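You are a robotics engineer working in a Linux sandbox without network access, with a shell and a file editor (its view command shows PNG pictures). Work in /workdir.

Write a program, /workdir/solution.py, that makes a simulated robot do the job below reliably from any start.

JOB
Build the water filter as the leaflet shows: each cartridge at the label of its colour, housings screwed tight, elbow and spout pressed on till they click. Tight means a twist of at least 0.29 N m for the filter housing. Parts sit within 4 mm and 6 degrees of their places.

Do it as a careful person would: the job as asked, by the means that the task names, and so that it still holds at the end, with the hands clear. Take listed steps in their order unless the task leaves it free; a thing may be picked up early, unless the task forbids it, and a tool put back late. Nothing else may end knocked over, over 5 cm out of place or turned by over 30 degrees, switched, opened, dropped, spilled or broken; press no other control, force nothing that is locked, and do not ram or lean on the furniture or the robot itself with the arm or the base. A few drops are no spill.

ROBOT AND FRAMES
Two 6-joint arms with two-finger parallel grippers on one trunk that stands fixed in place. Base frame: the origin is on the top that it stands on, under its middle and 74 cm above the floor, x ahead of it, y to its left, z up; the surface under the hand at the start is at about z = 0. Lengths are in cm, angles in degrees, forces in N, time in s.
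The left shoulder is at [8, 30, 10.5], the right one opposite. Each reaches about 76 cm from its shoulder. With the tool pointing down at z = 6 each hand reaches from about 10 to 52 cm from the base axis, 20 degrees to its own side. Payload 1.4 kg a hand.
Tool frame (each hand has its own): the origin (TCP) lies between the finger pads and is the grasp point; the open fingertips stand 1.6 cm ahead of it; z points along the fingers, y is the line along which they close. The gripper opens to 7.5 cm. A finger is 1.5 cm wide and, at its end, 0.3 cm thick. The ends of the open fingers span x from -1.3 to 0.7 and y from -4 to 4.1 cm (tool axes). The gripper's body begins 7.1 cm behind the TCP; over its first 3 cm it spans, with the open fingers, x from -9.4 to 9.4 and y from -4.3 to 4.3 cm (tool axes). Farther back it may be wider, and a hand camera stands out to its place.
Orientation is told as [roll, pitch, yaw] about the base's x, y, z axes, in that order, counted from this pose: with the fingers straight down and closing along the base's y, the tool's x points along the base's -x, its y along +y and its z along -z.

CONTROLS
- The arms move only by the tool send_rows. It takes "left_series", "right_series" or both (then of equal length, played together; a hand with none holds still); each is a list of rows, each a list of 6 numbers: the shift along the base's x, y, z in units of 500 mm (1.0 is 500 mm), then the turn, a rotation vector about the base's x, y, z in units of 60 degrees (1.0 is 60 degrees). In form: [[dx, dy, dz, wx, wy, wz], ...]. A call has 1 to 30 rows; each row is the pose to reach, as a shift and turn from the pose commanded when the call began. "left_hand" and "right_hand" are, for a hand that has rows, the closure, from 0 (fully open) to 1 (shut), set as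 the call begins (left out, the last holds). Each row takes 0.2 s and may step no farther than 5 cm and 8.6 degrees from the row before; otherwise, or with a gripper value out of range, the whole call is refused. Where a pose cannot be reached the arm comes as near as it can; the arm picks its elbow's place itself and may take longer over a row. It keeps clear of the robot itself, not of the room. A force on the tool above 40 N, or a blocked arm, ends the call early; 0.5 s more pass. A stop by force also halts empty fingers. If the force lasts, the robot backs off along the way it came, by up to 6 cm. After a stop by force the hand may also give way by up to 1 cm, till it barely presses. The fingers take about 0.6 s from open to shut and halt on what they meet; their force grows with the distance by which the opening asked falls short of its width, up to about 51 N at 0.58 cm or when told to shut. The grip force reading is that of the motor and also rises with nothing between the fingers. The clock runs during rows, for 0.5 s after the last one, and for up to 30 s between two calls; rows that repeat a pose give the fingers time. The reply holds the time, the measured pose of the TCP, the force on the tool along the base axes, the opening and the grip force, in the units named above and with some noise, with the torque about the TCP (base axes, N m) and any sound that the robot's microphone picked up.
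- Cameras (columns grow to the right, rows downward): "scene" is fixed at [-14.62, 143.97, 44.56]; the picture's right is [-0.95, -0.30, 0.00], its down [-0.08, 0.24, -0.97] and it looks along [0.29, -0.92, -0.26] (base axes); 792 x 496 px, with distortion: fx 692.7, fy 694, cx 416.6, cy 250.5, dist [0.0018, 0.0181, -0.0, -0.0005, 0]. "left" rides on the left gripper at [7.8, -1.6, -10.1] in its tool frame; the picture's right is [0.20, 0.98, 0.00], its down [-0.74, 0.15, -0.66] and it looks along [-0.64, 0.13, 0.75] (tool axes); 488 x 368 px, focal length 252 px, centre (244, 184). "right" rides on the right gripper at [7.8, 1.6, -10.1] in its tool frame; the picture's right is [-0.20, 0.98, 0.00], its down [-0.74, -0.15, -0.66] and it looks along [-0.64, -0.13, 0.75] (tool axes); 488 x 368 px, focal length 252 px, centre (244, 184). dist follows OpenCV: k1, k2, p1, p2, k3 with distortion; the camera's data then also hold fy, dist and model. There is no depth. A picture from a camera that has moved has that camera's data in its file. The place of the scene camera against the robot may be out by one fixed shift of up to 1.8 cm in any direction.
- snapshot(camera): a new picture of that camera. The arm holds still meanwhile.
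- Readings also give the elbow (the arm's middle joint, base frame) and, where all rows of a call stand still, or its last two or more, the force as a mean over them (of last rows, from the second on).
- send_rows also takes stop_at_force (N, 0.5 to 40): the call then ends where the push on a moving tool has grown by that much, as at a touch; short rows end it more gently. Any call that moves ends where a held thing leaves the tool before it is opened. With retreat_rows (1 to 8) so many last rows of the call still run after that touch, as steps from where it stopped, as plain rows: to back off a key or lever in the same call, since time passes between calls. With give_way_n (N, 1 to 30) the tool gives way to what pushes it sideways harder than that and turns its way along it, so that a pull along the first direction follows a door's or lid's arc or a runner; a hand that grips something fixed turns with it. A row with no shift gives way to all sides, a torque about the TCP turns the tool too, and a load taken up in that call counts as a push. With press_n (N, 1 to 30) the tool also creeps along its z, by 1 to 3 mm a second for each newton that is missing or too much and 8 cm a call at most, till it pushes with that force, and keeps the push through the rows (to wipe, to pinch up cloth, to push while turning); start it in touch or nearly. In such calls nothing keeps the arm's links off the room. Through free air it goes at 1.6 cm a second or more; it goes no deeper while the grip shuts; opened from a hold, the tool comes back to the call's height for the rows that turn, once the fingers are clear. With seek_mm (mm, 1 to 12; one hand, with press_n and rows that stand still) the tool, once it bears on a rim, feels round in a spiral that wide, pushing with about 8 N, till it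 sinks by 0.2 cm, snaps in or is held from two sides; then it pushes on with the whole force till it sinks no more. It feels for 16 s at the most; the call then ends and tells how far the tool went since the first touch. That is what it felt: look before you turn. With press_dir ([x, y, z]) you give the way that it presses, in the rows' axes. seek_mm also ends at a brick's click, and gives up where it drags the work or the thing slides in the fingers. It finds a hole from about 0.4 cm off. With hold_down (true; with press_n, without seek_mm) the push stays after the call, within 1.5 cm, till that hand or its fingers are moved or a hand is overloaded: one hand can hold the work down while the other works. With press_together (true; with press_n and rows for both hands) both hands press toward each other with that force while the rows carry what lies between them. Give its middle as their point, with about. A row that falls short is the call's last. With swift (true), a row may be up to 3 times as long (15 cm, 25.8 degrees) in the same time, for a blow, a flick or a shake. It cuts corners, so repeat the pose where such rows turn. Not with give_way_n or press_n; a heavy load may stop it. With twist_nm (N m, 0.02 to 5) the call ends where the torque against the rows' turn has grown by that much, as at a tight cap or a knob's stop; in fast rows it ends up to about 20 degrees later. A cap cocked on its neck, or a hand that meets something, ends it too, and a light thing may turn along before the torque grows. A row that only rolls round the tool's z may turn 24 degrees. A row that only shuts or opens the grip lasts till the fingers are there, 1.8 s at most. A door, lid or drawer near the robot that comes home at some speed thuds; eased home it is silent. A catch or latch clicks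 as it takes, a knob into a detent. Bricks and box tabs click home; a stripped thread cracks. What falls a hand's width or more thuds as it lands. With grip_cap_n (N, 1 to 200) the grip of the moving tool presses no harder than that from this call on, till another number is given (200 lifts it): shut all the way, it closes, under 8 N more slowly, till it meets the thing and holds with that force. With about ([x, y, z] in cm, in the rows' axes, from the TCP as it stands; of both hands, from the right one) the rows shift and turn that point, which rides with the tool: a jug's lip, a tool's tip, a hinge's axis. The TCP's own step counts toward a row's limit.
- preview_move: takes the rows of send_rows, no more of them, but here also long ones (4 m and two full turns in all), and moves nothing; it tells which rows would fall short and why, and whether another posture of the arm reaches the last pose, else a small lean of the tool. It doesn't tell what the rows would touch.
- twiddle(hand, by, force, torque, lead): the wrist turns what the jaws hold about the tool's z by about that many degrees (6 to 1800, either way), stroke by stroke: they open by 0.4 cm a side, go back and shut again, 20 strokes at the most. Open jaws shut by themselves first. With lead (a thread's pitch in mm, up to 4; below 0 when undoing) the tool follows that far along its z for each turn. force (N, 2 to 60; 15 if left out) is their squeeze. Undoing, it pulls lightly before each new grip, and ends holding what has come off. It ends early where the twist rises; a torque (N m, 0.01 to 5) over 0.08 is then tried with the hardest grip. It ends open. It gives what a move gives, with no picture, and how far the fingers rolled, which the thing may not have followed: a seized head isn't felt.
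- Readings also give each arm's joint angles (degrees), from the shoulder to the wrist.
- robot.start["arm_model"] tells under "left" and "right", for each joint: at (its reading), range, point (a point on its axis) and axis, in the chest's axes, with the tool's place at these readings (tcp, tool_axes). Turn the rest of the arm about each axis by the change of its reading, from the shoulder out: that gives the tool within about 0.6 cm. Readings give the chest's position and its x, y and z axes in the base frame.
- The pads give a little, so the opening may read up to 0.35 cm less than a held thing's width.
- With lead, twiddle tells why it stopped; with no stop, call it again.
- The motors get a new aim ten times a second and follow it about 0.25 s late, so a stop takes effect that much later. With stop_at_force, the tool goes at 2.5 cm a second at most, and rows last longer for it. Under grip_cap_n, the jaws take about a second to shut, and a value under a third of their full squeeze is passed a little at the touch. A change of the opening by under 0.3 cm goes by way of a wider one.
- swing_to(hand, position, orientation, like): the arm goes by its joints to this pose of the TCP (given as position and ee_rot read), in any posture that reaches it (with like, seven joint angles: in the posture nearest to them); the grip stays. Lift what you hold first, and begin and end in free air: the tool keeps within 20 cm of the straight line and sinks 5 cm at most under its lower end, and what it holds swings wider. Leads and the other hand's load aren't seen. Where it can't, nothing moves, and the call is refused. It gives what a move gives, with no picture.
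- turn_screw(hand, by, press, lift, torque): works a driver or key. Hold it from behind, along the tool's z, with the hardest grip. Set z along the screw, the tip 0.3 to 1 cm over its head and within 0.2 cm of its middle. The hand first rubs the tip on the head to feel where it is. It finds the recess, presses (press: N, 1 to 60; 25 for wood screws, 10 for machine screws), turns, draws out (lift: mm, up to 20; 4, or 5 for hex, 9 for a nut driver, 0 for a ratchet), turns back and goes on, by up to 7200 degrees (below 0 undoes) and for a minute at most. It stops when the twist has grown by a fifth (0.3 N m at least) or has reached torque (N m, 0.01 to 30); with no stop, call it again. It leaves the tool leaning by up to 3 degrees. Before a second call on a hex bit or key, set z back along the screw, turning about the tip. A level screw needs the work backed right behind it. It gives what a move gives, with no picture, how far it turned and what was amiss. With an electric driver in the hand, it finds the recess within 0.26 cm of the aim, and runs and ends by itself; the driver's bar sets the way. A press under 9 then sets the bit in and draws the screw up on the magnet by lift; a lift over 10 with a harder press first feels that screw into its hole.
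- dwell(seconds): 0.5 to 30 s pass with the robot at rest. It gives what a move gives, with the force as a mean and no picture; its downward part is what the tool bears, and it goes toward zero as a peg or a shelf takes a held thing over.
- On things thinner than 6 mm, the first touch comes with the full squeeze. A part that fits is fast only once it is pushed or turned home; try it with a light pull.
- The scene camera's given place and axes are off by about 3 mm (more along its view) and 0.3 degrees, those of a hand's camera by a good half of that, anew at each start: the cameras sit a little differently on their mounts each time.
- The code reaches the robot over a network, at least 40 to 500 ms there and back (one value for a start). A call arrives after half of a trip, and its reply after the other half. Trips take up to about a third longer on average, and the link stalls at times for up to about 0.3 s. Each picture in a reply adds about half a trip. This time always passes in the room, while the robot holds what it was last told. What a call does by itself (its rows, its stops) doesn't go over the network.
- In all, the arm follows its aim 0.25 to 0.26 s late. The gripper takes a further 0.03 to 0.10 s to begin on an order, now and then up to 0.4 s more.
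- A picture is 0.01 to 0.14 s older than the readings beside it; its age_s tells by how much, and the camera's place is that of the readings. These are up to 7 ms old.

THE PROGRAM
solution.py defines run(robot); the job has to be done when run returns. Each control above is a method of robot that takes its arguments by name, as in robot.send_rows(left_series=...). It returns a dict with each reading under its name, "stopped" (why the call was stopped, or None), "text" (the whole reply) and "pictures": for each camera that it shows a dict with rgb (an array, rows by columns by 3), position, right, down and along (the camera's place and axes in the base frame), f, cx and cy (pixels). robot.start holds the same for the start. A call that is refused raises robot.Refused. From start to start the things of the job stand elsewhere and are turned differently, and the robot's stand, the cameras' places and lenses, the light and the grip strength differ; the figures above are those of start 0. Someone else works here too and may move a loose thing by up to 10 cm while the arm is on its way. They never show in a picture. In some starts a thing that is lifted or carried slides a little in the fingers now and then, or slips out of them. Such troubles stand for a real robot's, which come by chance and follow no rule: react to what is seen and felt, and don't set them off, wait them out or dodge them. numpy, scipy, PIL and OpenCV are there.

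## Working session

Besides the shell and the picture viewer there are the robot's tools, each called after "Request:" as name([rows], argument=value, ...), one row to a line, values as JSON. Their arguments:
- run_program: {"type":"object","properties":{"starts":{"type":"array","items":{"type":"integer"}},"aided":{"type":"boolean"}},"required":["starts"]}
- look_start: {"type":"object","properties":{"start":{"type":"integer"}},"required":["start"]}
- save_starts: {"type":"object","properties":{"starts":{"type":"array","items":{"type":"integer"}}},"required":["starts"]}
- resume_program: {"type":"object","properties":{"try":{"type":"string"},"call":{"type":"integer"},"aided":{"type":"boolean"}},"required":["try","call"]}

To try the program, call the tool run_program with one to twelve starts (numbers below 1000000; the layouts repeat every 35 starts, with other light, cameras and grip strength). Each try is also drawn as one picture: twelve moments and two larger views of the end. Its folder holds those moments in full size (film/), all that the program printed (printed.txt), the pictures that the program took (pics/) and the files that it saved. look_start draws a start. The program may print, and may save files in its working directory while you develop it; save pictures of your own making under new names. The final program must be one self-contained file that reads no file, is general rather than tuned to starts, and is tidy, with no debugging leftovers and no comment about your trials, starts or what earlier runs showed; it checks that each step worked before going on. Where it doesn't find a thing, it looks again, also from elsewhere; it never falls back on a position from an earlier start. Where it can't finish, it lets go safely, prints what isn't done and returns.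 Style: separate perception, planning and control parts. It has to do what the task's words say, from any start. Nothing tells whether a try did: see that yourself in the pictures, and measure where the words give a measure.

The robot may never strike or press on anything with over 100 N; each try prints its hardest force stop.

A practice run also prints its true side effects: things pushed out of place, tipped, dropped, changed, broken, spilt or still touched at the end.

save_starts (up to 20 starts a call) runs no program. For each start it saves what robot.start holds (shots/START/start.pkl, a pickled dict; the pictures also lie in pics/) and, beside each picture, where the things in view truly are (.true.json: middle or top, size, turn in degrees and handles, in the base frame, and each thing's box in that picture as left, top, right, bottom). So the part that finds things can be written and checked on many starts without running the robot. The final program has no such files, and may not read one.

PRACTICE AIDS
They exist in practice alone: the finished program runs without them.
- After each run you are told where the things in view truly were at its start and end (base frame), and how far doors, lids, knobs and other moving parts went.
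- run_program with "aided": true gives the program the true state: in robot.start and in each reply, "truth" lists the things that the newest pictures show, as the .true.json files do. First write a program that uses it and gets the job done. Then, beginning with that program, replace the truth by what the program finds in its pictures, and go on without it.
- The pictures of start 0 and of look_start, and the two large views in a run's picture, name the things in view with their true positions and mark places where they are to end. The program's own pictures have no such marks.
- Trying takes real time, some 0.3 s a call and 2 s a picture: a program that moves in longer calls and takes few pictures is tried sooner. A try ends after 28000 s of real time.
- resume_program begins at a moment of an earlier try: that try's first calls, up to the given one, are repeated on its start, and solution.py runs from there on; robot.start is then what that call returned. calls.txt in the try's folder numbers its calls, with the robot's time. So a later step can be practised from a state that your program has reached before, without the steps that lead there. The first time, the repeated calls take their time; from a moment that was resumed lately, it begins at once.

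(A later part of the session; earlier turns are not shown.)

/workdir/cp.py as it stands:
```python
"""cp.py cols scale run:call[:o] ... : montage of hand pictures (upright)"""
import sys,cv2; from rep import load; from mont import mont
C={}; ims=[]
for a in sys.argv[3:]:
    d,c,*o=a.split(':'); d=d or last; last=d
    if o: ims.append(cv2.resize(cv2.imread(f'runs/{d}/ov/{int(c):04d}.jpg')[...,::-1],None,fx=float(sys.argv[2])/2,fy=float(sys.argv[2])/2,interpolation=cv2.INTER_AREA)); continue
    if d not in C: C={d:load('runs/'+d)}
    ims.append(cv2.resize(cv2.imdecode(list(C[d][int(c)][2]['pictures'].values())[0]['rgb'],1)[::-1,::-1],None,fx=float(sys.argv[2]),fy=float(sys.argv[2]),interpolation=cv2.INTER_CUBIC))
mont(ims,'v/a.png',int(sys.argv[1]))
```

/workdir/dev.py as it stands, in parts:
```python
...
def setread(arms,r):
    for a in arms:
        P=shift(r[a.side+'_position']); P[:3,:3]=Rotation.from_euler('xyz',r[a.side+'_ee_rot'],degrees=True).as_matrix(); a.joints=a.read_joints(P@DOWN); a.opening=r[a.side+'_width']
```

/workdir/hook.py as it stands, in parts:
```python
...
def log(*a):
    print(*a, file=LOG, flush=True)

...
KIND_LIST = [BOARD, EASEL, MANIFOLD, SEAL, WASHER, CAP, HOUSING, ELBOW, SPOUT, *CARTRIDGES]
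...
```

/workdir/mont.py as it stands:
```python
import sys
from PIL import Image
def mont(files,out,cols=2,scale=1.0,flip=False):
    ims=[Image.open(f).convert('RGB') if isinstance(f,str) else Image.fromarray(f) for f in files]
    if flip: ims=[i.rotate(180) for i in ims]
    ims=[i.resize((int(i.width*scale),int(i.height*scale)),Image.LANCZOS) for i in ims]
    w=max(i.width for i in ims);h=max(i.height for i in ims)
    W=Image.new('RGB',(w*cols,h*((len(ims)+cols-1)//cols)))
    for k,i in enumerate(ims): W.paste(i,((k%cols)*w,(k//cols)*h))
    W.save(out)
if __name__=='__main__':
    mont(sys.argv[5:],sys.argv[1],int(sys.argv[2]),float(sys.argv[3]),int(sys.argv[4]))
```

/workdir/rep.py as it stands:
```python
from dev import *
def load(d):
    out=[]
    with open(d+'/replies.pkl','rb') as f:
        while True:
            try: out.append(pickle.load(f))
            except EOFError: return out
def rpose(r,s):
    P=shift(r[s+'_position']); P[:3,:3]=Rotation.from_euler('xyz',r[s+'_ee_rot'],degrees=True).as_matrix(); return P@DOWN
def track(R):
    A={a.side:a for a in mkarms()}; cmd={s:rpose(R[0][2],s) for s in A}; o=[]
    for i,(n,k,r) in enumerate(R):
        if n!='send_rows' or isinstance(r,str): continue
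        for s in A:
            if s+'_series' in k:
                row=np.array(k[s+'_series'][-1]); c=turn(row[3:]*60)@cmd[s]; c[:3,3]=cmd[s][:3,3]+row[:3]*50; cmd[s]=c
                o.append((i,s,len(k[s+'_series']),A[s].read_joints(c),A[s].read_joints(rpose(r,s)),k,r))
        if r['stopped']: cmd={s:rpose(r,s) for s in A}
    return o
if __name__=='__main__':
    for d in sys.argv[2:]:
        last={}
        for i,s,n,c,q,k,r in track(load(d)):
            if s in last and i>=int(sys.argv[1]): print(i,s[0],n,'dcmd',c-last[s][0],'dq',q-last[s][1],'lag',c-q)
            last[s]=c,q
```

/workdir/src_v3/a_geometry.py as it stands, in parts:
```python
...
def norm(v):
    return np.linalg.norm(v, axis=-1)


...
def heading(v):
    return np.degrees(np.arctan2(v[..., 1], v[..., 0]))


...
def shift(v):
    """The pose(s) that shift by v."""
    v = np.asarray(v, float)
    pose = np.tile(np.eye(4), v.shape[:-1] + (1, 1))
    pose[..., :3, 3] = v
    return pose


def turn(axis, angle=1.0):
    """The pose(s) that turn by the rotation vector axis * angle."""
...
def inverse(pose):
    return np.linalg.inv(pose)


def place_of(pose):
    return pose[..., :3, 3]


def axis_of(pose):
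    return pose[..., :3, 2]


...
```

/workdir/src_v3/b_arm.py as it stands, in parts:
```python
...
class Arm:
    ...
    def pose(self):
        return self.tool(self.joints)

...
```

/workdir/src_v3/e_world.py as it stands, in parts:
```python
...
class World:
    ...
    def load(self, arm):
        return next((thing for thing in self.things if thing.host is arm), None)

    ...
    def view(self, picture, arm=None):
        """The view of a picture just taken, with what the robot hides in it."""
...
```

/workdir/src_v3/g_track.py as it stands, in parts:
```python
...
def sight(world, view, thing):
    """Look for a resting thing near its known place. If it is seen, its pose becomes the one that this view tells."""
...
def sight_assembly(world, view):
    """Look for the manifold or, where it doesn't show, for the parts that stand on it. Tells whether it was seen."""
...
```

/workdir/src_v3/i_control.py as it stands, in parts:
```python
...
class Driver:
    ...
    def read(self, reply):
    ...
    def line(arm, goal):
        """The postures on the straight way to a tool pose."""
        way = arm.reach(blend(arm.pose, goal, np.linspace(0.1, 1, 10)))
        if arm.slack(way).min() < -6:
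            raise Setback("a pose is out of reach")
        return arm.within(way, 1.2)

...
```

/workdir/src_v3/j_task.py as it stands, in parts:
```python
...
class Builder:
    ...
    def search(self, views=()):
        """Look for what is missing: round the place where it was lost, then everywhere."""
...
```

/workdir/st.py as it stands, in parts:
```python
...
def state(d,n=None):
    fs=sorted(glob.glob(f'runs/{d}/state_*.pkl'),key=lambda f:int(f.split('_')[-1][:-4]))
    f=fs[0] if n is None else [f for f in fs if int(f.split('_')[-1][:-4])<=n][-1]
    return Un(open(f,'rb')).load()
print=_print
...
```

View /workdir/v/a.png

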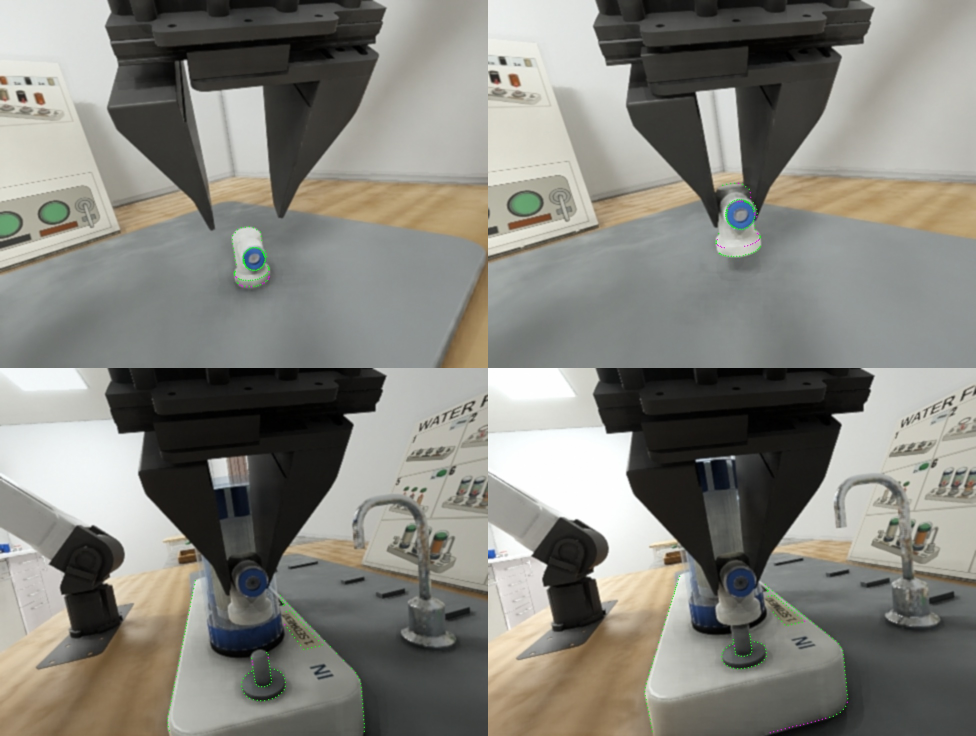

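```bash
cd /workdir; cat ev.py st.py slides.py; sed -n '/^def fit_body/,$p' src/c_vision.py
```

```text
"""offline check of held-part vs reference accuracy"""
exec(open('st.py').read().split("if __name__")[0])
import re,copy
from dev import setread
refit=_refit
def pic(r):
    p=dict(list(r['pictures'].values())[0]); p['rgb']=cv2.imdecode(p['rgb'],1); return p
def reading(R,c): return next(R[i][2] for i in range(c,-1,-1) if 'left_position' in R[i][2])
def episodes(d):
    ep=None
    for l in open(f'runs/{d}/log.txt'):
        m=re.match(r'#(\d+)',l)
        if m: c=int(m[1])
        if l.startswith('MOVE'):
            ep=dict(kind=re.split(' left| right',l)[0][5:],n0=c,pics=[],held=False,tilt=re.search(r'tilt (\S+)',l)[1],place=l.split('] ')[-1].strip(),side='left' if ' left' in l else 'right')
        elif ep and "hand': 1.0" in l: ep['held']=True
        elif ep and ep['held'] and ' snap ' in l: ep['pics'].append(c)
        elif ep and 'rel before' in l: yield ep; ep=None
def unmasked(view):
    v=copy.copy(view); a=view.arm; P=a.gripper()
    keep=P[:2]+((P[2:5] if a.side=='left' else P[5:]) if a.opening<3.4 else [])
    v.blocked=view.cover(keep,2); return v
if __name__=='__main__':
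  rng=np.random.default_rng(0); out={}
  for d in [['014_start3','012_start3','012_start9'],['014_start9','014_start19']][int(sys.argv[1])]:
    R=load('runs/'+d)
    for ep in episodes(d):
        if ep['kind'] in('elbow','spout'): continue
        B=state(d,ep['n0']); W=B.world; k=next(k for k in KIND_LIST if k.name==ep['kind']); a=next(a for a in W.arms if a.side==ep['side'])
        step=next(s for s in W.steps if s.kind is k and s.place==ep['place']); ths=None; res=[]
        for c in ep['pics'][1:]:
            r=R[c][2]; setread(W.arms,reading(R,c)); v=W.view(pic(r),a)
            sight_assembly(W,v); tm=true_of(r['truth'],MANIFOLD,Z) or true_of(R[0][2]['truth'],MANIFOLD,Z); t=true_of(r['truth'],k,place_of(a.pose))
            if not t or norm(t['centre']-place_of(a.pose))>6: continue
            em=place_of(W.manifold.pose@shift([0,0,.2]))-tm['centre']
            if not ths:
                p0=shift(t['centre']+em+rng.normal(0,.1,3)-Z*k.height/2)@turn(Z,heading(a.pose[:,1])-90); ths=[Thing(k,a,inverse(a.pose)@p0) for _ in range(2)]
            o=[]
            for th,vv in zip(ths,(v,unmasked(v))):
                f=sight_held(W,vv,th); o+= [*(turn(Z,-heading(-a.pose[:,0]))[:3,:3]@(th.middle-t['centre']-em)),f.support if f else 0]
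                if k is CAP:
                    cart=next(s.part for s in W.steps if s.kind in CARTRIDGES and s.place==step.place); W.things.append(th)
                    g=refit(W,v,cart,cart.pose,leash(cart.kind,cart.pose,[.3,.3,.2,1,1,1]),[]); W.things.pop(); tc=true_of(r['truth'],cart.kind,Z)
                    ec=place_of(g.pose@shift(8*Z))-tc['centre']-4*Z if tc else np.nan*Z
                    o+=[*(turn(Z,-heading(-a.pose[:,0]))[:3,:3]@(th.middle-t['centre']-ec)),g.count]
            res=o
        if res: out.setdefault(k.name,[]).append(res)
        if k is CAP: print(d[-8:],ep['tilt'],np.array(res))
  for k,L in out.items(): print(k[:6],len(L),'mean',np.nanmean(L,0),'\n       rms',np.sqrt(np.nanmean(np.square(L),0)))
import sys,os,pickle
os.chdir('/tmp'); sys.path.insert(0,'/workdir')
src=open('/workdir/solution.py').read()
exec(src); os.chdir('/workdir'); TAP=None
from rep import load
import glob
def state(d,n=None):
    fs=sorted(glob.glob(f'runs/{d}/state_*.pkl'),key=lambda f:int(f.split('_')[-1][:-4]))
    f=fs[0] if n is None else [f for f in fs if int(f.split('_')[-1][:-4])<=n][-1]
    return Un(open(f,'rb')).load()
print=_print
if __name__=='__main__':
    B=state(sys.argv[1],int(sys.argv[2]) if len(sys.argv)>2 else None); W=B.world
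    print('board',place_of(W.board.pose),'easel',step_of(W.easel.seat))
    for t in W.things: print(t.kind.name,t.middle,f'yaw {heading(t.pose[:,0]):.0f} tilt {angle_between(axis_of(t.pose),Z):.0f}',end='; ')
    print()
import re,sys,glob,numpy as np
for d in sorted(glob.glob(f'runs/{sys.argv[1]}_*')):
    held=None; o=[]; n=0
    for l in open(d+'/log.txt'):
        m=re.match(r'#(\d+)',l)
        if m: c=int(m[1])
        if l.startswith('MOVE'): kind=re.split(' left| right',l)[0][5:]; held=False; k=0
        elif l.startswith('==='): held=None
        elif held is False and "hand': 1.0" in l: held=True
        elif held and "hand':" in l and "hand': 1.0" not in l: held=None
        elif held and l.startswith('   fit '+kind) and prev.split()[1]=='snap' and (kind!='seal' or sys.argv[1]>'015'):
            mv=np.array(re.search(r'moved \[([^]]*)\]',l)[1].split(),float); t=float(re.search(r'turn (\S+)',l)[1]); k+=1; n+=1
            tt=re.search(r'ttilt (\d+)',l)
            if np.linalg.norm(mv)>.38 or t>4.5: o.append(f"#{c}({k}) {kind[:5]} {np.linalg.norm(mv):.1f} z{mv[2]:.1f} {t:.0f}° s{re.search(r'sup 0(...)',l)[1]} tt{tt and tt[1]}")
        prev=l
    print(d[9:],n,'; '.join(o))
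def fit_body(views, contours, pose, stiffness, hidden=None, start=None, reaches=(6, 4, 3, 2, 2)):
    """Move a body, which is tethered to 'pose', till its contours lie on the edges of the views."""
    hidden = hidden or [None] * len(views)
    probes = nudge(np.vstack([np.zeros(6), 0.01 * np.eye(6)]))
    current = pose if start is None else start
    for reach in reaches:
        traces = [(view, trace(view, contours, current, mask)) for view, mask in zip(views, hidden)]
        traces = [(view, outline) for view, outline in traces if len(outline.points)]
        if not traces:
            return Fit(pose, 0.0, 0.0, np.zeros((6, 6)), [])
        for view, outline in traces:
            find_edges(view, outline, current, reach)
        weights = np.concatenate([outline.weights for _, outline in traces])
        strengths = np.concatenate([outline.strengths for _, outline in traces])
        for scale in (0.6 * reach, 0.35 * reach, 0.25 * reach):
            gaps = np.hstack([outline.gaps(view, current @ probes) for view, outline in traces])
            slopes = (gaps[1:] - gaps[0]) / 0.01
            trust = weights * strengths / (1 + (gaps[0] / max(scale, 0.7)) ** 2) / EDGE_NOISE ** 2
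            weighted = (slopes - (slopes @ trust / (trust.sum() + EDGE_SWELL ** -2))[:, None]) * trust
            information = weighted @ slopes.T
            pull = weighted @ gaps[0] + stiffness @ step_of(inverse(pose) @ current)
            current = current @ nudge(-np.linalg.solve(information + stiffness, pull))
    count = np.sum(weights * strengths * np.exp(-0.5 * gaps[0] ** 2))
    excused = 0.8 * np.concatenate([outline.glare for _, outline in traces]) * (1 - strengths)
    return Fit(current, count / (weights @ (1 - excused)), count, information, traces)
```

```bash
cd /workdir; cat > ep.py <<'EOF'
"""replay mount episodes offline: ep.py part -> epi/*.pkl (compact), then evaluate"""
exec(open('st.py').read().split("if __name__")[0])
import re,copy
from dev import setread
refit=_refit
def pic(r):
    p=dict(list(r['pictures'].values())[0]); p['rgb']=cv2.imdecode(p['rgb'],1); return p
def reading(R,c): return next(R[i][2] for i in range(c,-1,-1) if 'left_position' in R[i][2])
def episodes(d):
    ep=None; c=0
    for l in open(f'runs/{d}/log.txt'):
        m=re.match(r'#(\d+)',l)
        if m: c=int(m[1])
        if l.startswith('MOVE'):
            ep=dict(run=d,kind=re.split(' left| right',l)[0][5:],n0=c,ev=[],held=False,tilt=re.search(r'tilt (\S+)',l)[1],place=l.split('] ')[-1].strip(),side='left' if ' left' in l else 'right',at=np.array(l.split('[')[1].split(']')[0].split(),float),miss=0)
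        elif not ep: pass
        elif l.startswith('==='): ep=None
        elif "hand': 1.0" in l:
            if ep['held']: ep['ev'].pop()
            ep['held']=True; ep['ev'].append(['grip',c])
        elif ' snap ' in l: ep['ev'].append(['held' if ep['held'] else 'rest',c])
        elif l.startswith('   fit manifold') and ep['ev']: ep['ev'][-1][0]='both'
        elif 'rel before' in l and not ep['miss']: ep['ev'].append(['first',c])
        elif 'SLIDE' in l and 'False' in l: ep['miss']+=1
        elif 'SLIDE' in l and 'True' in l: ep['ev'].append(['home',c]); yield ep; ep=None
def play(ep,held=None,upto=None):
    B=state(ep['run'],ep['n0']); W=B.world; k=next(k for k in KIND_LIST if k.name==ep['kind']); a=next(a for a in W.arms if a.side==ep['side'])
    step=next(s for s in W.steps if s.kind is k and s.place==ep['place']); th=min((t for t in W.things if t.kind is k),key=lambda t:norm(t.middle-ep['at']))
    out={}
    for tag,c,rd,r in ep['ev']:
        setread(W.arms,rd)
        if tag=='rest': sight(W,W.view(pic(r),a),th)
        elif tag=='grip':
            seat=inverse(a.pose)@th.pose; off=place_of(seat)+axis_of(seat)*(-place_of(seat)@axis_of(seat))
            th.host,th.seat=a,shift(-Y*off)@seat; th.gripped=th.seat.copy(); out['grip']=th.seat.copy()
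        elif tag in('held','both'):
            if tag=='held' and 'first' in out and c<ep['ev'][-1][1]-25: continue
            v=W.view(pic(r),a); (held or sight_held)(W,v,th)
            if upto==c: return W,v,th
            if tag=='both': sight_assembly(W,v)
        elif tag=='first': out['first']=th.seat.copy()
    out['last']=th.seat
    S=W.manifold.pose@step.seat; line=place_of(S)-place_of(a.pose@a.mount); Rz=turn(Z,-heading(line))[:3,:3]
    return {n:np.append(Rz@place_of(a.pose@s-S),heading((inverse(S)@a.pose@s)[:,0]) if not k.round else 0) for n,s in out.items()},np.degrees(np.arctan2(-line[2],norm(line[:2])))
if __name__=='__main__':
    os.makedirs('epi',exist_ok=True)
    for d in sorted(os.path.basename(x) for r in sys.argv[2:] for x in glob.glob(f'runs/{r}_*'))[int(sys.argv[1])::2]:
        E=[e for e in episodes(d) if e['kind'] in('elbow','spout','cap')]
        if not E: continue
        R=load('runs/'+d)
        for e in E:
            e['ev']=[(t,c,reading(R,c),R[c][2]) for t,c in e['ev']]
            pickle.dump(e,open(f"epi/{e['kind']}_{d}_{e['n0']}.pkl",'wb'))
EOF
cat > ep2.py <<'EOF'
exec(open('ep.py').read().split("\nif __name__")[0])
L=[]
for f in sorted(glob.glob(f'epi/{sys.argv[1]}*')):
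    e=pickle.load(open(f,'rb'))
    try: o,el=play(e)
    except Exception as x: print(f,repr(x)); continue
    L.append(np.hstack([o['grip'],o['first'],o['last']]))
    if len(sys.argv)<3: print(e['run'].replace('start',''),e['side'][0],'tilt',e['tilt'],f"el {el:.0f} miss {e['miss']}",o['grip'],o['first'],o['last'])
print('mean',np.mean(L,0),'\nstd ',np.std(L,0))
EOF
export OMP_NUM_THREADS=1; (python ep.py 0 016 018 & python ep.py 1 016 018; wait); ls epi | wc -l; (python ep2.py elbow > /tmp/e.txt & python ep2.py spout > /tmp/s.txt; wait); cat /tmp/e.txt /tmp/s.txt
```

```text
84
016_28 l tilt -10 el 71 miss 0 [-0.09  0.01  0.14  2.92] [-0.18 -0.01  0.23  3.28] [-0.18 -0.01  0.23  3.28]
018_0 l tilt -10 el 73 miss 0 [-0.41 -0.02  0.08  0.43] [-0.37 -0.04  0.15  1.34] [-0.37 -0.04  0.15  1.34]
018_13 l tilt -10 el 67 miss 0 [-0.12  0.03  0.17 -0.04] [-0.09 -0.01  0.24  0.24] [-0.09 -0.01  0.24  0.24]
018_14 l tilt -10 el 65 miss 0 [-0.19  0.02  0.22  2.52] [-0.26  0.07  0.29  0.5 ] [-0.26  0.07  0.29  0.5 ]
018_17 l tilt 40 el 15 miss 15 [ 0.55 -0.2  -0.07 -1.8 ] [ 0.13 -0.17 -0.11 -0.14] [ 0.14 -0.17 -0.11 -0.19]
018_22 r tilt 40 el 20 miss 48 [ 0.07 -0.05  0.17 -0.76] [-0.41 -0.05  0.13 -0.73] [ 0.05  0.02 -0.12  1.71]
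018_25 l tilt -10 el 66 miss 0 [-0.11 -0.09  0.12 -0.46] [-0.18 -0.06  0.24  0.08] [-0.18 -0.06  0.24  0.08]
018_2 r tilt -10 el 71 miss 0 [-0.12  0.04  0.13  1.1 ] [ 0.34  0.12 -1.17 -9.84] [ 0.34  0.12 -1.17 -9.84]
018_30 l tilt -10 el 69 miss 0 [-0.04 -0.02  0.15 -6.73] [-0.12 -0.01  0.26  0.08] [-0.12 -0.01  0.26  0.08]
018_30 l tilt -10 el 67 miss 0 [-0.03 -0.08  0.18  1.13] [-0.16 -0.07  0.23 -0.01] [-0.16 -0.07  0.23 -0.01]
018_4 l tilt -10 el 71 miss 0 [-0.07  0.03  0.26 -0.75] [-0.15  0.01  0.34  0.04] [-0.15  0.01  0.34  0.04]
018_5 r tilt 40 el 16 miss 16 [ 0.71  0.18  0.07 -4.04] [ 0.05  0.12  0.04 -3.62] [-0.    0.11  0.04 -4.02]
018_8 l tilt -10 el 66 miss 2 [-0.19 -0.07  0.06 -0.03] [-0.19 -0.08  0.15  0.27] [-0.19 -0.08  0.15  0.27]
mean [-0.   -0.02  0.13 -0.5  -0.12 -0.02  0.08 -0.66 -0.09 -0.01  0.06 -0.5 ] 
std  [0.29 0.09 0.08 2.49 0.19 0.08 0.38 3.01 0.18 0.08 0.38 3.11]
016_28 l tilt 30 el 53 miss 0 [-0.09 -0.03  0.21 -0.  ] [-0.09  0.04  0.05  0.01] [-0.09  0.04  0.05  0.01]
018_0 l tilt 30 el 48 miss 21 [ 0.77 -0.07  0.15  1.88] [ 1.1  -0.06 -0.17  0.79] [ 1.13 -0.04 -0.39  0.77]
018_14 l tilt 45 el 41 miss 0 [ 0.01 -0.33  0.01  0.52] [ 0.4  -0.26 -0.11 -0.95] [ 0.4  -0.26 -0.11 -0.95]
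018_17 r tilt 15 el 59 miss 0 [ 0.16  0.1  -0.03 -1.12] [ 0.13  0.14 -0.19 -0.66] [ 0.13  0.14 -0.19 -0.66]
018_22 l tilt 15 el 61 miss 0 [ 0.15 -0.02 -0.14  0.19] [-0.02  0.03 -0.1   0.36] [-0.02  0.03 -0.1   0.36]
018_25 l tilt 30 el 51 miss 7 [ 0.26 -0.24  0.06  1.42] [ 0.44 -0.26 -0.13  0.14] [ 0.43 -0.25 -0.16 -0.11]
018_2 l tilt 25 el 50 miss 0 [-0.16 -0.16 -0.36  9.68] [-0.22 -0.11 -0.17 -1.51] [-0.22 -0.11 -0.17 -1.51]
018_30 r tilt 30 el 49 miss 24 [ 0.78  0.28  0.23 -0.21] [ 1.05  0.28 -0.05 -0.4 ] [ 0.71  0.29 -0.32 -0.3 ]
018_4 l tilt 30 el 51 miss 0 [ 0.24 -0.07  0.1  -0.91] [ 0.22 -0.06 -0.11 -0.07] [ 0.22 -0.06 -0.11 -0.07]
018_5 l tilt 30 el 48 miss 7 [ 1.61 -0.38  0.25 -8.13] [ 1.38 -0.33  0.13 -0.93] [ 0.36 -0.07  0.31 -1.06]
018_8 r tilt 30 el 50 miss 0 [ 0.61  0.03 -0.15 -0.77] [ 0.44  0.07 -0.18 -0.51] [ 0.44  0.07 -0.18 -0.51]
mean [ 0.39 -0.08  0.03  0.23  0.44 -0.05 -0.09 -0.34  0.32 -0.02 -0.12 -0.37] 
std  [0.49 0.18 0.18 3.91 0.5  0.18 0.1  0.63 0.37 0.15 0.17 0.63]
```

```bash
cd /workdir; for r in 018_start0 018_start30; do n=$(grep -n "MOVE spout" runs/$r/log.txt | tail -1 | cut -d: -f1); W=130 ./ll $r $((n+12)) $((n+40)); grep -n "rel before\|SLIDE" runs/$r/log.txt | awk -F: -v n=$n '$1>n' | cut -d: -f2 | paste - - | sed 's/  */ /g; s/rel before [^]]*]//; s/SLIDE spout//' | tr '\n\t' '; '; echo; done; W=130 ./ll 018_start0 1380 1403
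```

```text
#687 t1190 l n6 [46.73,1.96,12.8] F [-6.7,6.2,-4.0] w 0.69 51.3 
#688s fit spout sup 0.72 n 77 moved [ 0.14 0.05 -0.1 ] turn 0.3 tilt 0.6
#689 t1194 l n14 [27.13,4.71,17.61] F [2.5,-3.2,1.2] w 0.69 51.4 
#690s fit spout sup 0.64 n 69 moved [-0. 0.04 -0.11] turn 0.8 tilt 16.3
 fit manifold sup 0.85 n 136 moved [ 0.02 -0.05 0.05] turn 0.1 tilt 0.1 err [ 0.1 -0.11 0.08] ttilt 0 [0.7,7.5]
#691 t1196 l n7 [33.06,1.87,17.61] F [3.0,-4.1,1.7] w 0.69 50.5 
#692s fit spout sup 0.67 n 72 moved [ 0.08 -0.01 -0.03] turn 0.8 tilt 1.4
 fit manifold sup 0.96 n 13 moved [-0.03 -0.02 0.02] turn 0.1 tilt 0.2 err [ 0.05 -0.07 0.04] ttilt 0 [0.7,7.5]
 fit housing sup 0.65 n 60 moved [0.04 0.09 0.01] turn 0.4 tilt 0.3 err [ 0.1 -0.03 0.08] ttilt 0 [4.4,15.8]
 fit housing sup 0.61 n 62 moved [ 0.03 0.13 -0.01] turn 0.2 tilt 0.2 err [0.13 0.01 0.06] ttilt 0 [4.4,15.8]
#693 t1198 l n4 [33.0,1.93,16.61] F [2.8,-5.1,2.0] w 0.69 51.2 
#694 t1199 l n2 [32.98,1.91,16.6] F [1.0,-1.8,-1.1] w 0.69 50.9 
#695 t1200 l n2 [33.04,1.88,16.64] F [0.5,-0.6,-1.7] w 0.69 51.1 
#696s fit spout sup 0.66 n 70 moved [ 0.03 -0.01 -0.06] turn 0.5 tilt 0.7
 fit manifold sup 0.91 n 24 moved [-0.04 -0.04 -0.04] turn 0.0 tilt 0.2 err [ 0.04 -0.1 -0.01] ttilt 0 [0.7,7.5]
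 fit housing sup 0.65 n 70 moved [-0.01 -0.03 0. ] turn 0.5 tilt 0.4 err [ 0.07 -0.05 0.07] ttilt 0 [4.4,15.8]
  [0. 0.]   False [-0.26 -0.11 2.26];  [-0.03 0.16]   False [-0.23 0.09 2.12];  [ 0.03 -0.16]   False [-0.04 -0.15 2.29];  [0.12 0.1 ]   False [0.03 0.11 2.15];  [ 0.15 -0.06]   False [ 0.04 -0.1 2.39];  [-0.12 -0.1 ]   False [-0.1 -0.13 2.42];  [-0.15 0.06]   False [-0.28 0.05 2.26];  [0. 0.]   False [0.19 0.06 2.35];  [-0.02 0.16]   False [-0.06 0.18 1.91];  [ 0.02 -0.16]   False [-0.02 -0.14 2.4 ];  [0.13 0.1 ]   False [-0.02 0.04 2.24];  [ 0.15 -0.06]   False [ 0.06 -0.04 2.18];  [-0.13 -0.1 ]   False [-0.06 -0.01 2.39];  [-0.15 0.06]   False [-0.16 0.05 2.33];  [-0.05 0.32]   False [-0.01 0.34 2.23];  [ 0.05 -0.32]   False [-0.18 -0.41 2.01];  [0.1 0.26]   False [-0.12 0.27 2.14];  [-0.17 0.22]   False [-0.37 0.18 2.27];  [ 0.17 -0.22]   False [ 0.24 -0.08 2.22];  [-0.1 -0.26]   False [-0.13 -0.34 2.19];  [ 0.07 -0.47]   False [-0.09 -0.44 2.13];  [-0.07 0.47]   True [-0.15 1.13 -0.39];
#642 t1068 r n3 [48.56,-1.63,11.65] F [0.3,0.1,2.0] w 2.37 0.0 
#643 t1070 r n3 {grip_cap_n: 200,right_hand: 1.0} [48.64,-1.59,11.49] F [1.4,1.3,2.0] w 0.69 50.1 
#644 t1070 r n2 {right_hand: 1.0} [48.64,-1.6,11.49] F [1.0,0.8,2.5] w 0.69 49.6 
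#645 t1072 r n6 [48.58,-1.64,13.31] F [-4.6,-4.7,-3.1] w 0.69 50.2 
#646s fit spout sup 0.67 n 67 moved [ 0.06 -0.02 -0.02] turn 1.6 tilt 1.3
#647 t1077 r n17 [23.3,0.08,14.18] F [3.0,4.0,1.4] w 0.69 49.8 
#648s fit spout sup 0.67 n 67 moved [-0. 0.04 -0.07] turn 0.2 tilt 15.7
 fit manifold sup 0.97 n 163 moved [-0.01 0.07 0.07] turn 0.3 tilt 0.1 err [0.07 0.03 0.1 ] ttilt 0 [0.7,7.5]
#649 t1079 r n9 [29.35,3.2,18.1] F [2.7,3.7,1.9] w 0.69 49.8 
#650s fit spout sup 0.65 n 65 moved [ 0.08 -0.05 -0.08] turn 1.0 tilt 1.7
 fit manifold sup 1.00 n 6 moved [0.01 0.01 0. ] turn 0.0 tilt 0.2 err [ 0.08 -0.03 0.03] ttilt 0 [0.7,7.5]
 fit housing sup 0.66 n 50 moved [-0.07 -0.02 0.11] turn 0.1 tilt 0.2 err [-0.02 -0.09 0.2 ] ttilt 0 [4.4,15.8]
 fit housing sup 0.76 n 22 moved [0.04 0.11 0.03] turn 0.6 tilt 0.7 err [0.08 0.06 0.12] ttilt 0 [4.4,15.8]
#651 t1081 r n4 [28.99,3.27,17.41] F [1.7,4.1,1.1] w 0.69 49.7 
#652 t1082 r n2 [28.94,3.2,17.59] F [0.3,-0.2,-2.8] w 0.69 49.8 
#653 t1083 r n2 [28.94,3.2,17.62] F [0.4,0.2,-2.0] w 0.69 50.5 
#654 t1084 r n2 [28.96,3.25,17.62] F [-0.3,-2.1,-3.3] w 0.69 50.1 
#655s fit spout sup 0.64 n 64 moved [ 0.03 -0.02 -0.07] turn 0.5 tilt 0.7
  [0. 0.]   False [-0.09 0.11 2.26];  [0.02 0.16]   False [-0.17 0.26 2.11];  [-0.02 -0.16]   False [-0.11 -0.21 2.21];  [0.15 0.06]   False [0.17 0.11 2.14];  [ 0.13 -0.1 ]   False [ 0.13 -0.12 2.14];  [-0.15 -0.06]   False [-0.21 0.03 2.17];  [-0.13 0.1 ]   False [-0.25 0.12 2.18];  [0. 0.]   False [-0.09 -0. 2.33];  [0.02 0.16]   False [-0.02 0.26 2.29];  [-0.02 -0.16]   False [-0.08 -0.1 2.26];  [0.15 0.06]   False [ 0.29 -0.01 2.16];  [ 0.13 -0.1 ]   False [ 0.14 -0.13 2.21];  [-0.15 -0.06]   False [-0.25 -0.07 2.18];  [-0.13 0.1 ]   False [-0. -0.02 2.21];  [0.04 0.32]   False [-0.16 0.4 2.13];  [-0.04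 -0.32]   False [-0.09 -0.28 2.19];  [0.17 0.22]   False [-0.08 0.09 2.18];  [-0.11 0.26]   False [-0.15 0.28 2.17];  [ 0.11 -0.26]   False [ 0.15 -0.21 2.24];  [-0.17 -0.22]   False [-0.25 -0.2 2.18];  [-0.06 -0.48]   False [-0.15 -0.47 2.16];  [0.06 0.48]   False [-0.03 0.34 2.16];  [0.19 0.38]   False [-0.07 0.16 2.26];  [0. 0.]   False [-0.1 0.06 2.31];  [0.02 0.16]   True [-0.19 0.75 -0.33];
#817 t1324 l n2 [31.94,1.7,16.51] F [0.6,-1.3,0.0] w 0.69 50.8 
#818 t1325 l n3 S15 [31.82,1.66,15.83] F [2.4,-2.7,1.3] w 0.69 51.0 
#819 t1326 l n3 S15 [31.75,1.72,15.75] F [0.9,-0.7,3.6] w 0.69 51.2 
#820 t1328 l n4 S15 [31.73,1.89,15.68] F [0.0,-1.8,8.7] w 0.69 51.1 
#821 t1329 l n4 [31.7,1.99,16.73] F [-3.1,5.8,-3.2] w 0.69 50.9 
#822s fit spout sup 0.65 n 68 moved [-0.02 0.01 0.01] turn 0.7 tilt 1.6
 SLIDE spout False [-0.09 -0.44 2.13]
 rel before [-0.09 -0.44 2.13] [-0.07 0.47]
#823 t1331 l n4 [32.93,1.8,16.59] F [-2.6,3.4,-3.0] w 0.69 50.5 
#824 t1332 l n3 S15 [32.87,1.82,15.76] F [1.3,-3.7,0.9] w 0.69 51.1 
#825 t1333 l n3 S15 [32.94,1.73,15.29] F [1.0,-2.4,2.0] w 0.69 51.3 
#826 t1335 l n4 S15 [32.96,1.78,14.33] F [2.1,-4.0,2.9] w 0.69 51.4 
#827 t1336 l n3 S25 [33.28,1.88,14.21] F [4.1,-4.5,3.2] w 0.69 51.1 heard: snap
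#828 t1337 l n2 [33.32,1.91,14.23] F [0.8,-1.3,-0.1] w 0.69 50.8 
 SLIDE spout True [-0.15 1.13 -0.39]
#829 t1338 l n3 {left_hand: 0.67} [33.39,1.78,14.25] F [1.3,-1.0,0.9] w 2.44 0.1 
#830 t1340 l n5 [30.67,1.56,18.29] F [1.1,1.3,-2.1] w 2.44 0.0 
#831s fit manifold sup 0.94 n 30 moved [-0.02 -0.07 0.04] turn 0.1 tilt 0.2 err [ 0.05 -0.13 0.07] ttilt 0 [0.7,7.5]
 fit spout sup 0.66 n 65 moved [0.05 0.12 0.02] turn 0.5 tilt 0.4
 SITS spout True [-0.12 0.05 0.02 -0.1 0.38 0.36]
#832 t1344 l n17 [28.67,30.17,56.69] F [0.0,-0.1,3.4] w 2.44 0.0 
PRINT The filter is built.
```

```bash
cd /workdir; cat crop.py; python cp.py 2 1.0 018_start2:675:o :681:o :691:o :699:o
```

```text
"""crop.py run x y z radius calls... : crops of hand pictures round a point"""
from rep import *
d=sys.argv[1]; P=np.array(sys.argv[2:5],float); rad=float(sys.argv[5]); R=load('runs/'+d); import geo
ims=[]
for a in sys.argv[6:]:
    lo,hi=map(int,(a.split('-')*2)[:2])
    for i in range(lo,min(hi+1,len(R))):
        if R[i][0]!='snapshot': continue
        p=list(R[i][2]['pictures'].values())[0]; im=cv2.imdecode(p['rgb'],1)
        u,z=geo.project({k:np.array(v) for k,v in p.items() if k not in('rgb',)},P)
        if z<2 or not(0<u[0]<im.shape[1] and 0<u[1]<im.shape[0]): continue
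        s=130/(rad*p['f']/z)*(1 if R[i][1]['camera']=='scene' else -1); c=cv2.warpAffine(im,np.array([[s,0,130-s*u[0]],[0,s,130-s*u[1]]]),(260,260),flags=cv2.INTER_CUBIC)
        cv2.putText(c,str(i),(4,16),0,.5,(255,255,0),1); ims.append(c)
mont(ims[:12],'v/a.png',min(6,len(ims)))
```

View /workdir/v/a.png

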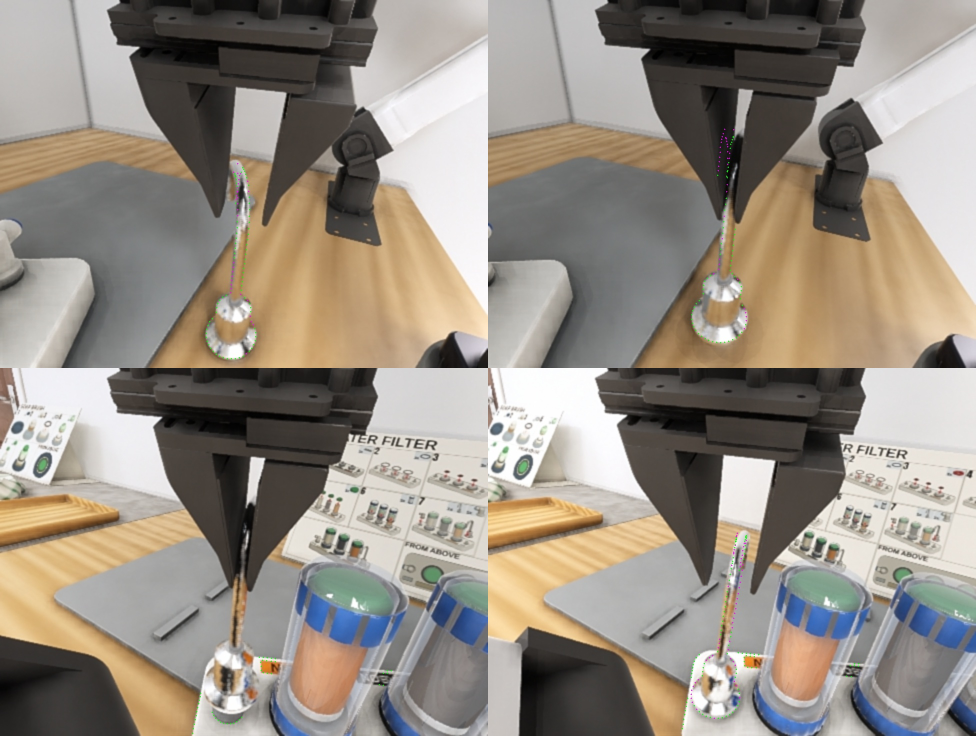

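```bash
cd /workdir; W=140 ./ll 018_start2 1113 1136 | grep -v "^#... t"; W=140 ./ll 018_start5 1217 1262 | grep -v "^#... t"; sed -n '1,/^class Planner/p' src/h_plan.py; python cp.py 4 0.6 018_start2:658:o :664:o :666:o :670:o 018_start5:742:o :754:o :758:o :760:o 2>&1 | tail -1
```

```text
MOVE spout right tilt 45 cost 3.2 [50.32 2.03 7.06] -> [16. -2. 0.] None
#656s fit spout sup 0.74 n 63 moved [-0.02 -0.03 0.05] turn 0.1 tilt 0.4
#658s fit spout sup 0.64 n 57 moved [-0.1 0.19 -0.07] turn 1.0 tilt 0.6
#664s fit spout sup 0.64 n 52 moved [-0.01 -0.03 -0.03] turn 1.4 tilt 0.9
#666s fit spout sup 0.59 n 48 moved [-0.07 -0.01 -0.03] turn 1.0 tilt 2.1
#670s fit spout sup 0.73 n 42 moved [ 0.02 -0.08 -0.04] turn 2.4 tilt 0.2
=== ADVANCE spout 1 call 670 cpu 47
 mem 261 MB wall 51
MOVE spout right tilt 30 cost 3.3 [42.25 1.69 7.08] -> [ 30. -12. 0.7] None
#747s fit spout sup 0.75 n 69 moved [-0.03 -0.01 0. ] turn 0.4 tilt 0.3
#749s fit spout sup 0.74 n 76 moved [ 0.16 -0.28 -0.04] turn 1.3 tilt 0.5
#755s fit spout sup 0.73 n 73 moved [-0.01 0.01 -0.03] turn 2.3 tilt 1.4
#757s fit spout sup 0.54 n 53 moved [-0.01 0.03 -0.07] turn 1.3 tilt 0.3
#761s fit spout sup 0.58 n 58 moved [ 0.09 -0.04 0.06] turn 0.6 tilt 0.2
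=== ADVANCE spout 1 call 761 cpu 50
 mem 257 MB wall 55
MOVE spout left tilt 30 cost 3.7 [ 30.03 -11.97 7.13] -> [18.7 29.39 4.3 ] OUT
#764s fit spout sup 0.77 n 70 moved [-0.22 -0.33 0.05] turn 0.7 tilt 0.3
#766s fit spout sup 0.76 n 76 moved [-0.12 -0.28 -0.07] turn 0.6 tilt 0.3
#772s fit spout sup 0.88 n 56 moved [ 0.08 -0. -0.06] turn 1.9 tilt 0.6
#775s fit spout sup 0.83 n 53 moved [0.03 0.02 0.03] turn 3.8 tilt 16.5
 fit manifold sup 0.95 n 97 moved [0.1 0.03 0.06] turn 0.1 tilt 0.0 err [0.14 0. 0.04] ttilt 0 [0.7,7.5]
#777s
from g2_find import *
# ======================================================================================
# Planning
# ======================================================================================

PARKED = np.array([0.0, -45.0, 100.0, 5.0, 0.0, 0.0])
LIFT = 2.5  # a part is raised and lowered straight by so much
HOVER = 2.0  # and brought to so far above where it begins to slide on


@dataclass(eq=False)
class Grasp:
    pose: np.ndarray  # of the tool, in the part's frame
    width: float
    cost: float
    exact: bool = True  # fit to mount the part, not only to put it elsewhere
    drop: float = 0.0  # fingertips that reach below the part have to let it go so far above its seat
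    standoff: float = 5.0  # the fingers come in along their own direction from so far away

    @property
    def opening(self):
        return min(self.width + 1.6, FULL_OPENING - 0.1)


def pinch(height, tilt, pad, azimuth=0.0, aside=(0.0, 0.0)):
    """The tool pose that puts a point between the pads (tool x, z) on the part's axis, the tool leaning by 'tilt'."""
    return shift([*aside, height]) @ turn(Z, azimuth) @ turn(Y, -tilt) @ DOWN @ shift([-pad[0], 0, -pad[1]])


def tip_grasps(width, middle, lowest, tilts, cost=0.0):
    """Grasps of a flat part at height 'middle', in which the fingertips reach down to 'lowest'."""
    grasps = []
    for tilt in tilts:
        beyond = (middle - lowest - 0.3 * np.sin(np.radians(abs(tilt)))) / np.cos(np.radians(tilt))
        pad = (0.35 * np.sign(tilt), 1.6 - beyond)
        grasps.append(Grasp(pinch(middle, tilt, pad), width, cost + abs(tilt) / 15, drop=max(0.0, 0.1 - lowest)))
    return grasps


def barrel_grasps(kind, easy_tilt):
    """Grasps of a tall round part: near its top end and, to stand it up, from the side."""
    top, width = kind.height - 1.55, 2 * kind.radius
    grasps = [Grasp(pinch(top, tilt, (-0.3, 0.2)), width, tilt / easy_tilt + 3 * (tilt > 45))
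              for tilt in (0, 12, 24, 35, 45, 57)]
    grasps += [Grasp(pinch(top + 0.6, tilt, (0.65, 0.7)), width, 6, exact=False, standoff=3.2)
               for tilt in (-10, -20, -30, -40)]
    return grasps + [Grasp(pinch(height, way * tilt, (0, 0.6)), width, 4, exact=False)
                     for height, way, tilt in grid((top, kind.height * 0.62), (-1, 1), range(45, 121, 15))]


def elbow_grasps():
    across = [Grasp(pinch(2.35, tilt, (0, 0.6), azimuth), 1.9, abs(tilt) / 30)
              for tilt, azimuth in grid((-30, -20, -10, 0, 15, 30, 40), (0, 180))]
    return across + [Grasp(pinch(2.35, tilt, (0, 0.6), azimuth, (-0.68, 0)), 3.3, 3, exact=False)
                     for tilt, azimuth in grid((0, 15, 30, 45, 60), (-90, 90))]


def spout_grasps():
    neck = [Grasp(pinch(10.2, tilt, (-0.2, 0.2), azimuth, (0, -0.2)), 0.8, abs(tilt) / 30)
            for tilt, azimuth in grid((-45, -30, -15, 0, 15, 30, 45), (-90, 90))]
    riser = [Grasp(pinch(height, tilt, (0, 0.6), azimuth), 0.8, 4, standoff=3.5)
             for height, tilt in ((9.2, 25), (9.9, 56)) for azimuth in range(-150, -29, 20)]
    low = [Grasp(pinch(5.0, 58, (0, 0.7), azimuth), 0.8, 4, exact=False) for azimuth in range(-180, 1, 20)]
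    return neck + riser + low


RING_TILTS = (0, 10, 20, 30, 40)
GRASPS = {SEAL: tip_grasps(5.8, 0.25, -0.4, RING_TILTS) + tip_grasps(5.8, 0.25, 0.02, RING_TILTS, 8),
          WASHER: tip_grasps(2.8, 0.22, -0.4, RING_TILTS) + tip_grasps(2.8, 0.22, 0.02, RING_TILTS, 8),
          CAP: tip_grasps(4.6, 0.9, 0.25, range(-18, 46, 9)), HOUSING: barrel_grasps(HOUSING, 25),
          ELBOW: elbow_grasps(), SPOUT: spout_grasps(), **{kind: barrel_grasps(kind, 15) for kind in CARTRIDGES}}


@dataclass
class Holds:
    """For each arm and grasp: the cost of holding a thing at some place, and the best of its like poses there."""
    costs: np.ndarray
    poses: np.ndarray


@dataclass
class Move:
    """An arm, its grasp, and a thing's pose where it is taken and where it is left: in a step's seat, or loose."""
    thing: Thing
    arm: Arm
    grasp: Grasp
    source: np.ndarray
    target: np.ndarray
    cost: float
    step: Step = None


def joint_distance(a, b):
    return norm((a - b) * [1, 1, 0.8, 0.5, 0.5, 0.4])


def cheapest(moves):
    return min((move for move in moves if move and np.isfinite(move.cost)), key=lambda move: move.cost, default=None)


def alike(kind, pose):
    """The poses in which a part would look and serve the same."""
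    if not kind.round:
        return pose[None]
    poses = pose @ turn(Z, np.arange(0, 360, 15) + heading(pose[2]))
    if kind in CARTRIDGES and lying(pose):
        poses = np.vstack([poses, poses @ about(Z * kind.height / 2, turn(X, 180))])
    return poses


def ways(tools, standoff, rise):
    """For each tool pose: itself, and the poses on its way in and on its way up."""
    return np.stack([tools, tools @ shift(-Z * standoff / 2), tools @ shift(-Z * standoff),
                     shift(Z * rise / 2) @ tools, shift(Z * rise) @ tools], -3)


def trial_offsets(sight_line):
    """Sideways offsets at which to try a part, the likeliest first: a picture tells least along its line of sight."""
    lattice = grid(range(-7, 8), range(-3, 4)) @ (0.16 * np.array([[1, 0], [0.5, 0.87]]))
    return lattice[np.argsort(norm(lattice * [1, 2.1]))] @ turn(Z, heading(sight_line))[:2, :2].T


def screens(thing, eyes, points):
    """For each eye and each point: whether an upright thing stands between them."""
    rays, top = eyes[:, None] - points, thing.middle + Z * thing.kind.height / 2 - points
    nearest = np.sum((rays * top)[..., :2], -1) / np.sum(rays[..., :2] ** 2, -1)
    return norm((np.clip(nearest, 0, top[:, 2] / rays[..., 2])[..., None] * rays - top)[..., :2]) < thing.kind.radius


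class Planner:
TypeError: 'NoneType' object is not subscriptable
```

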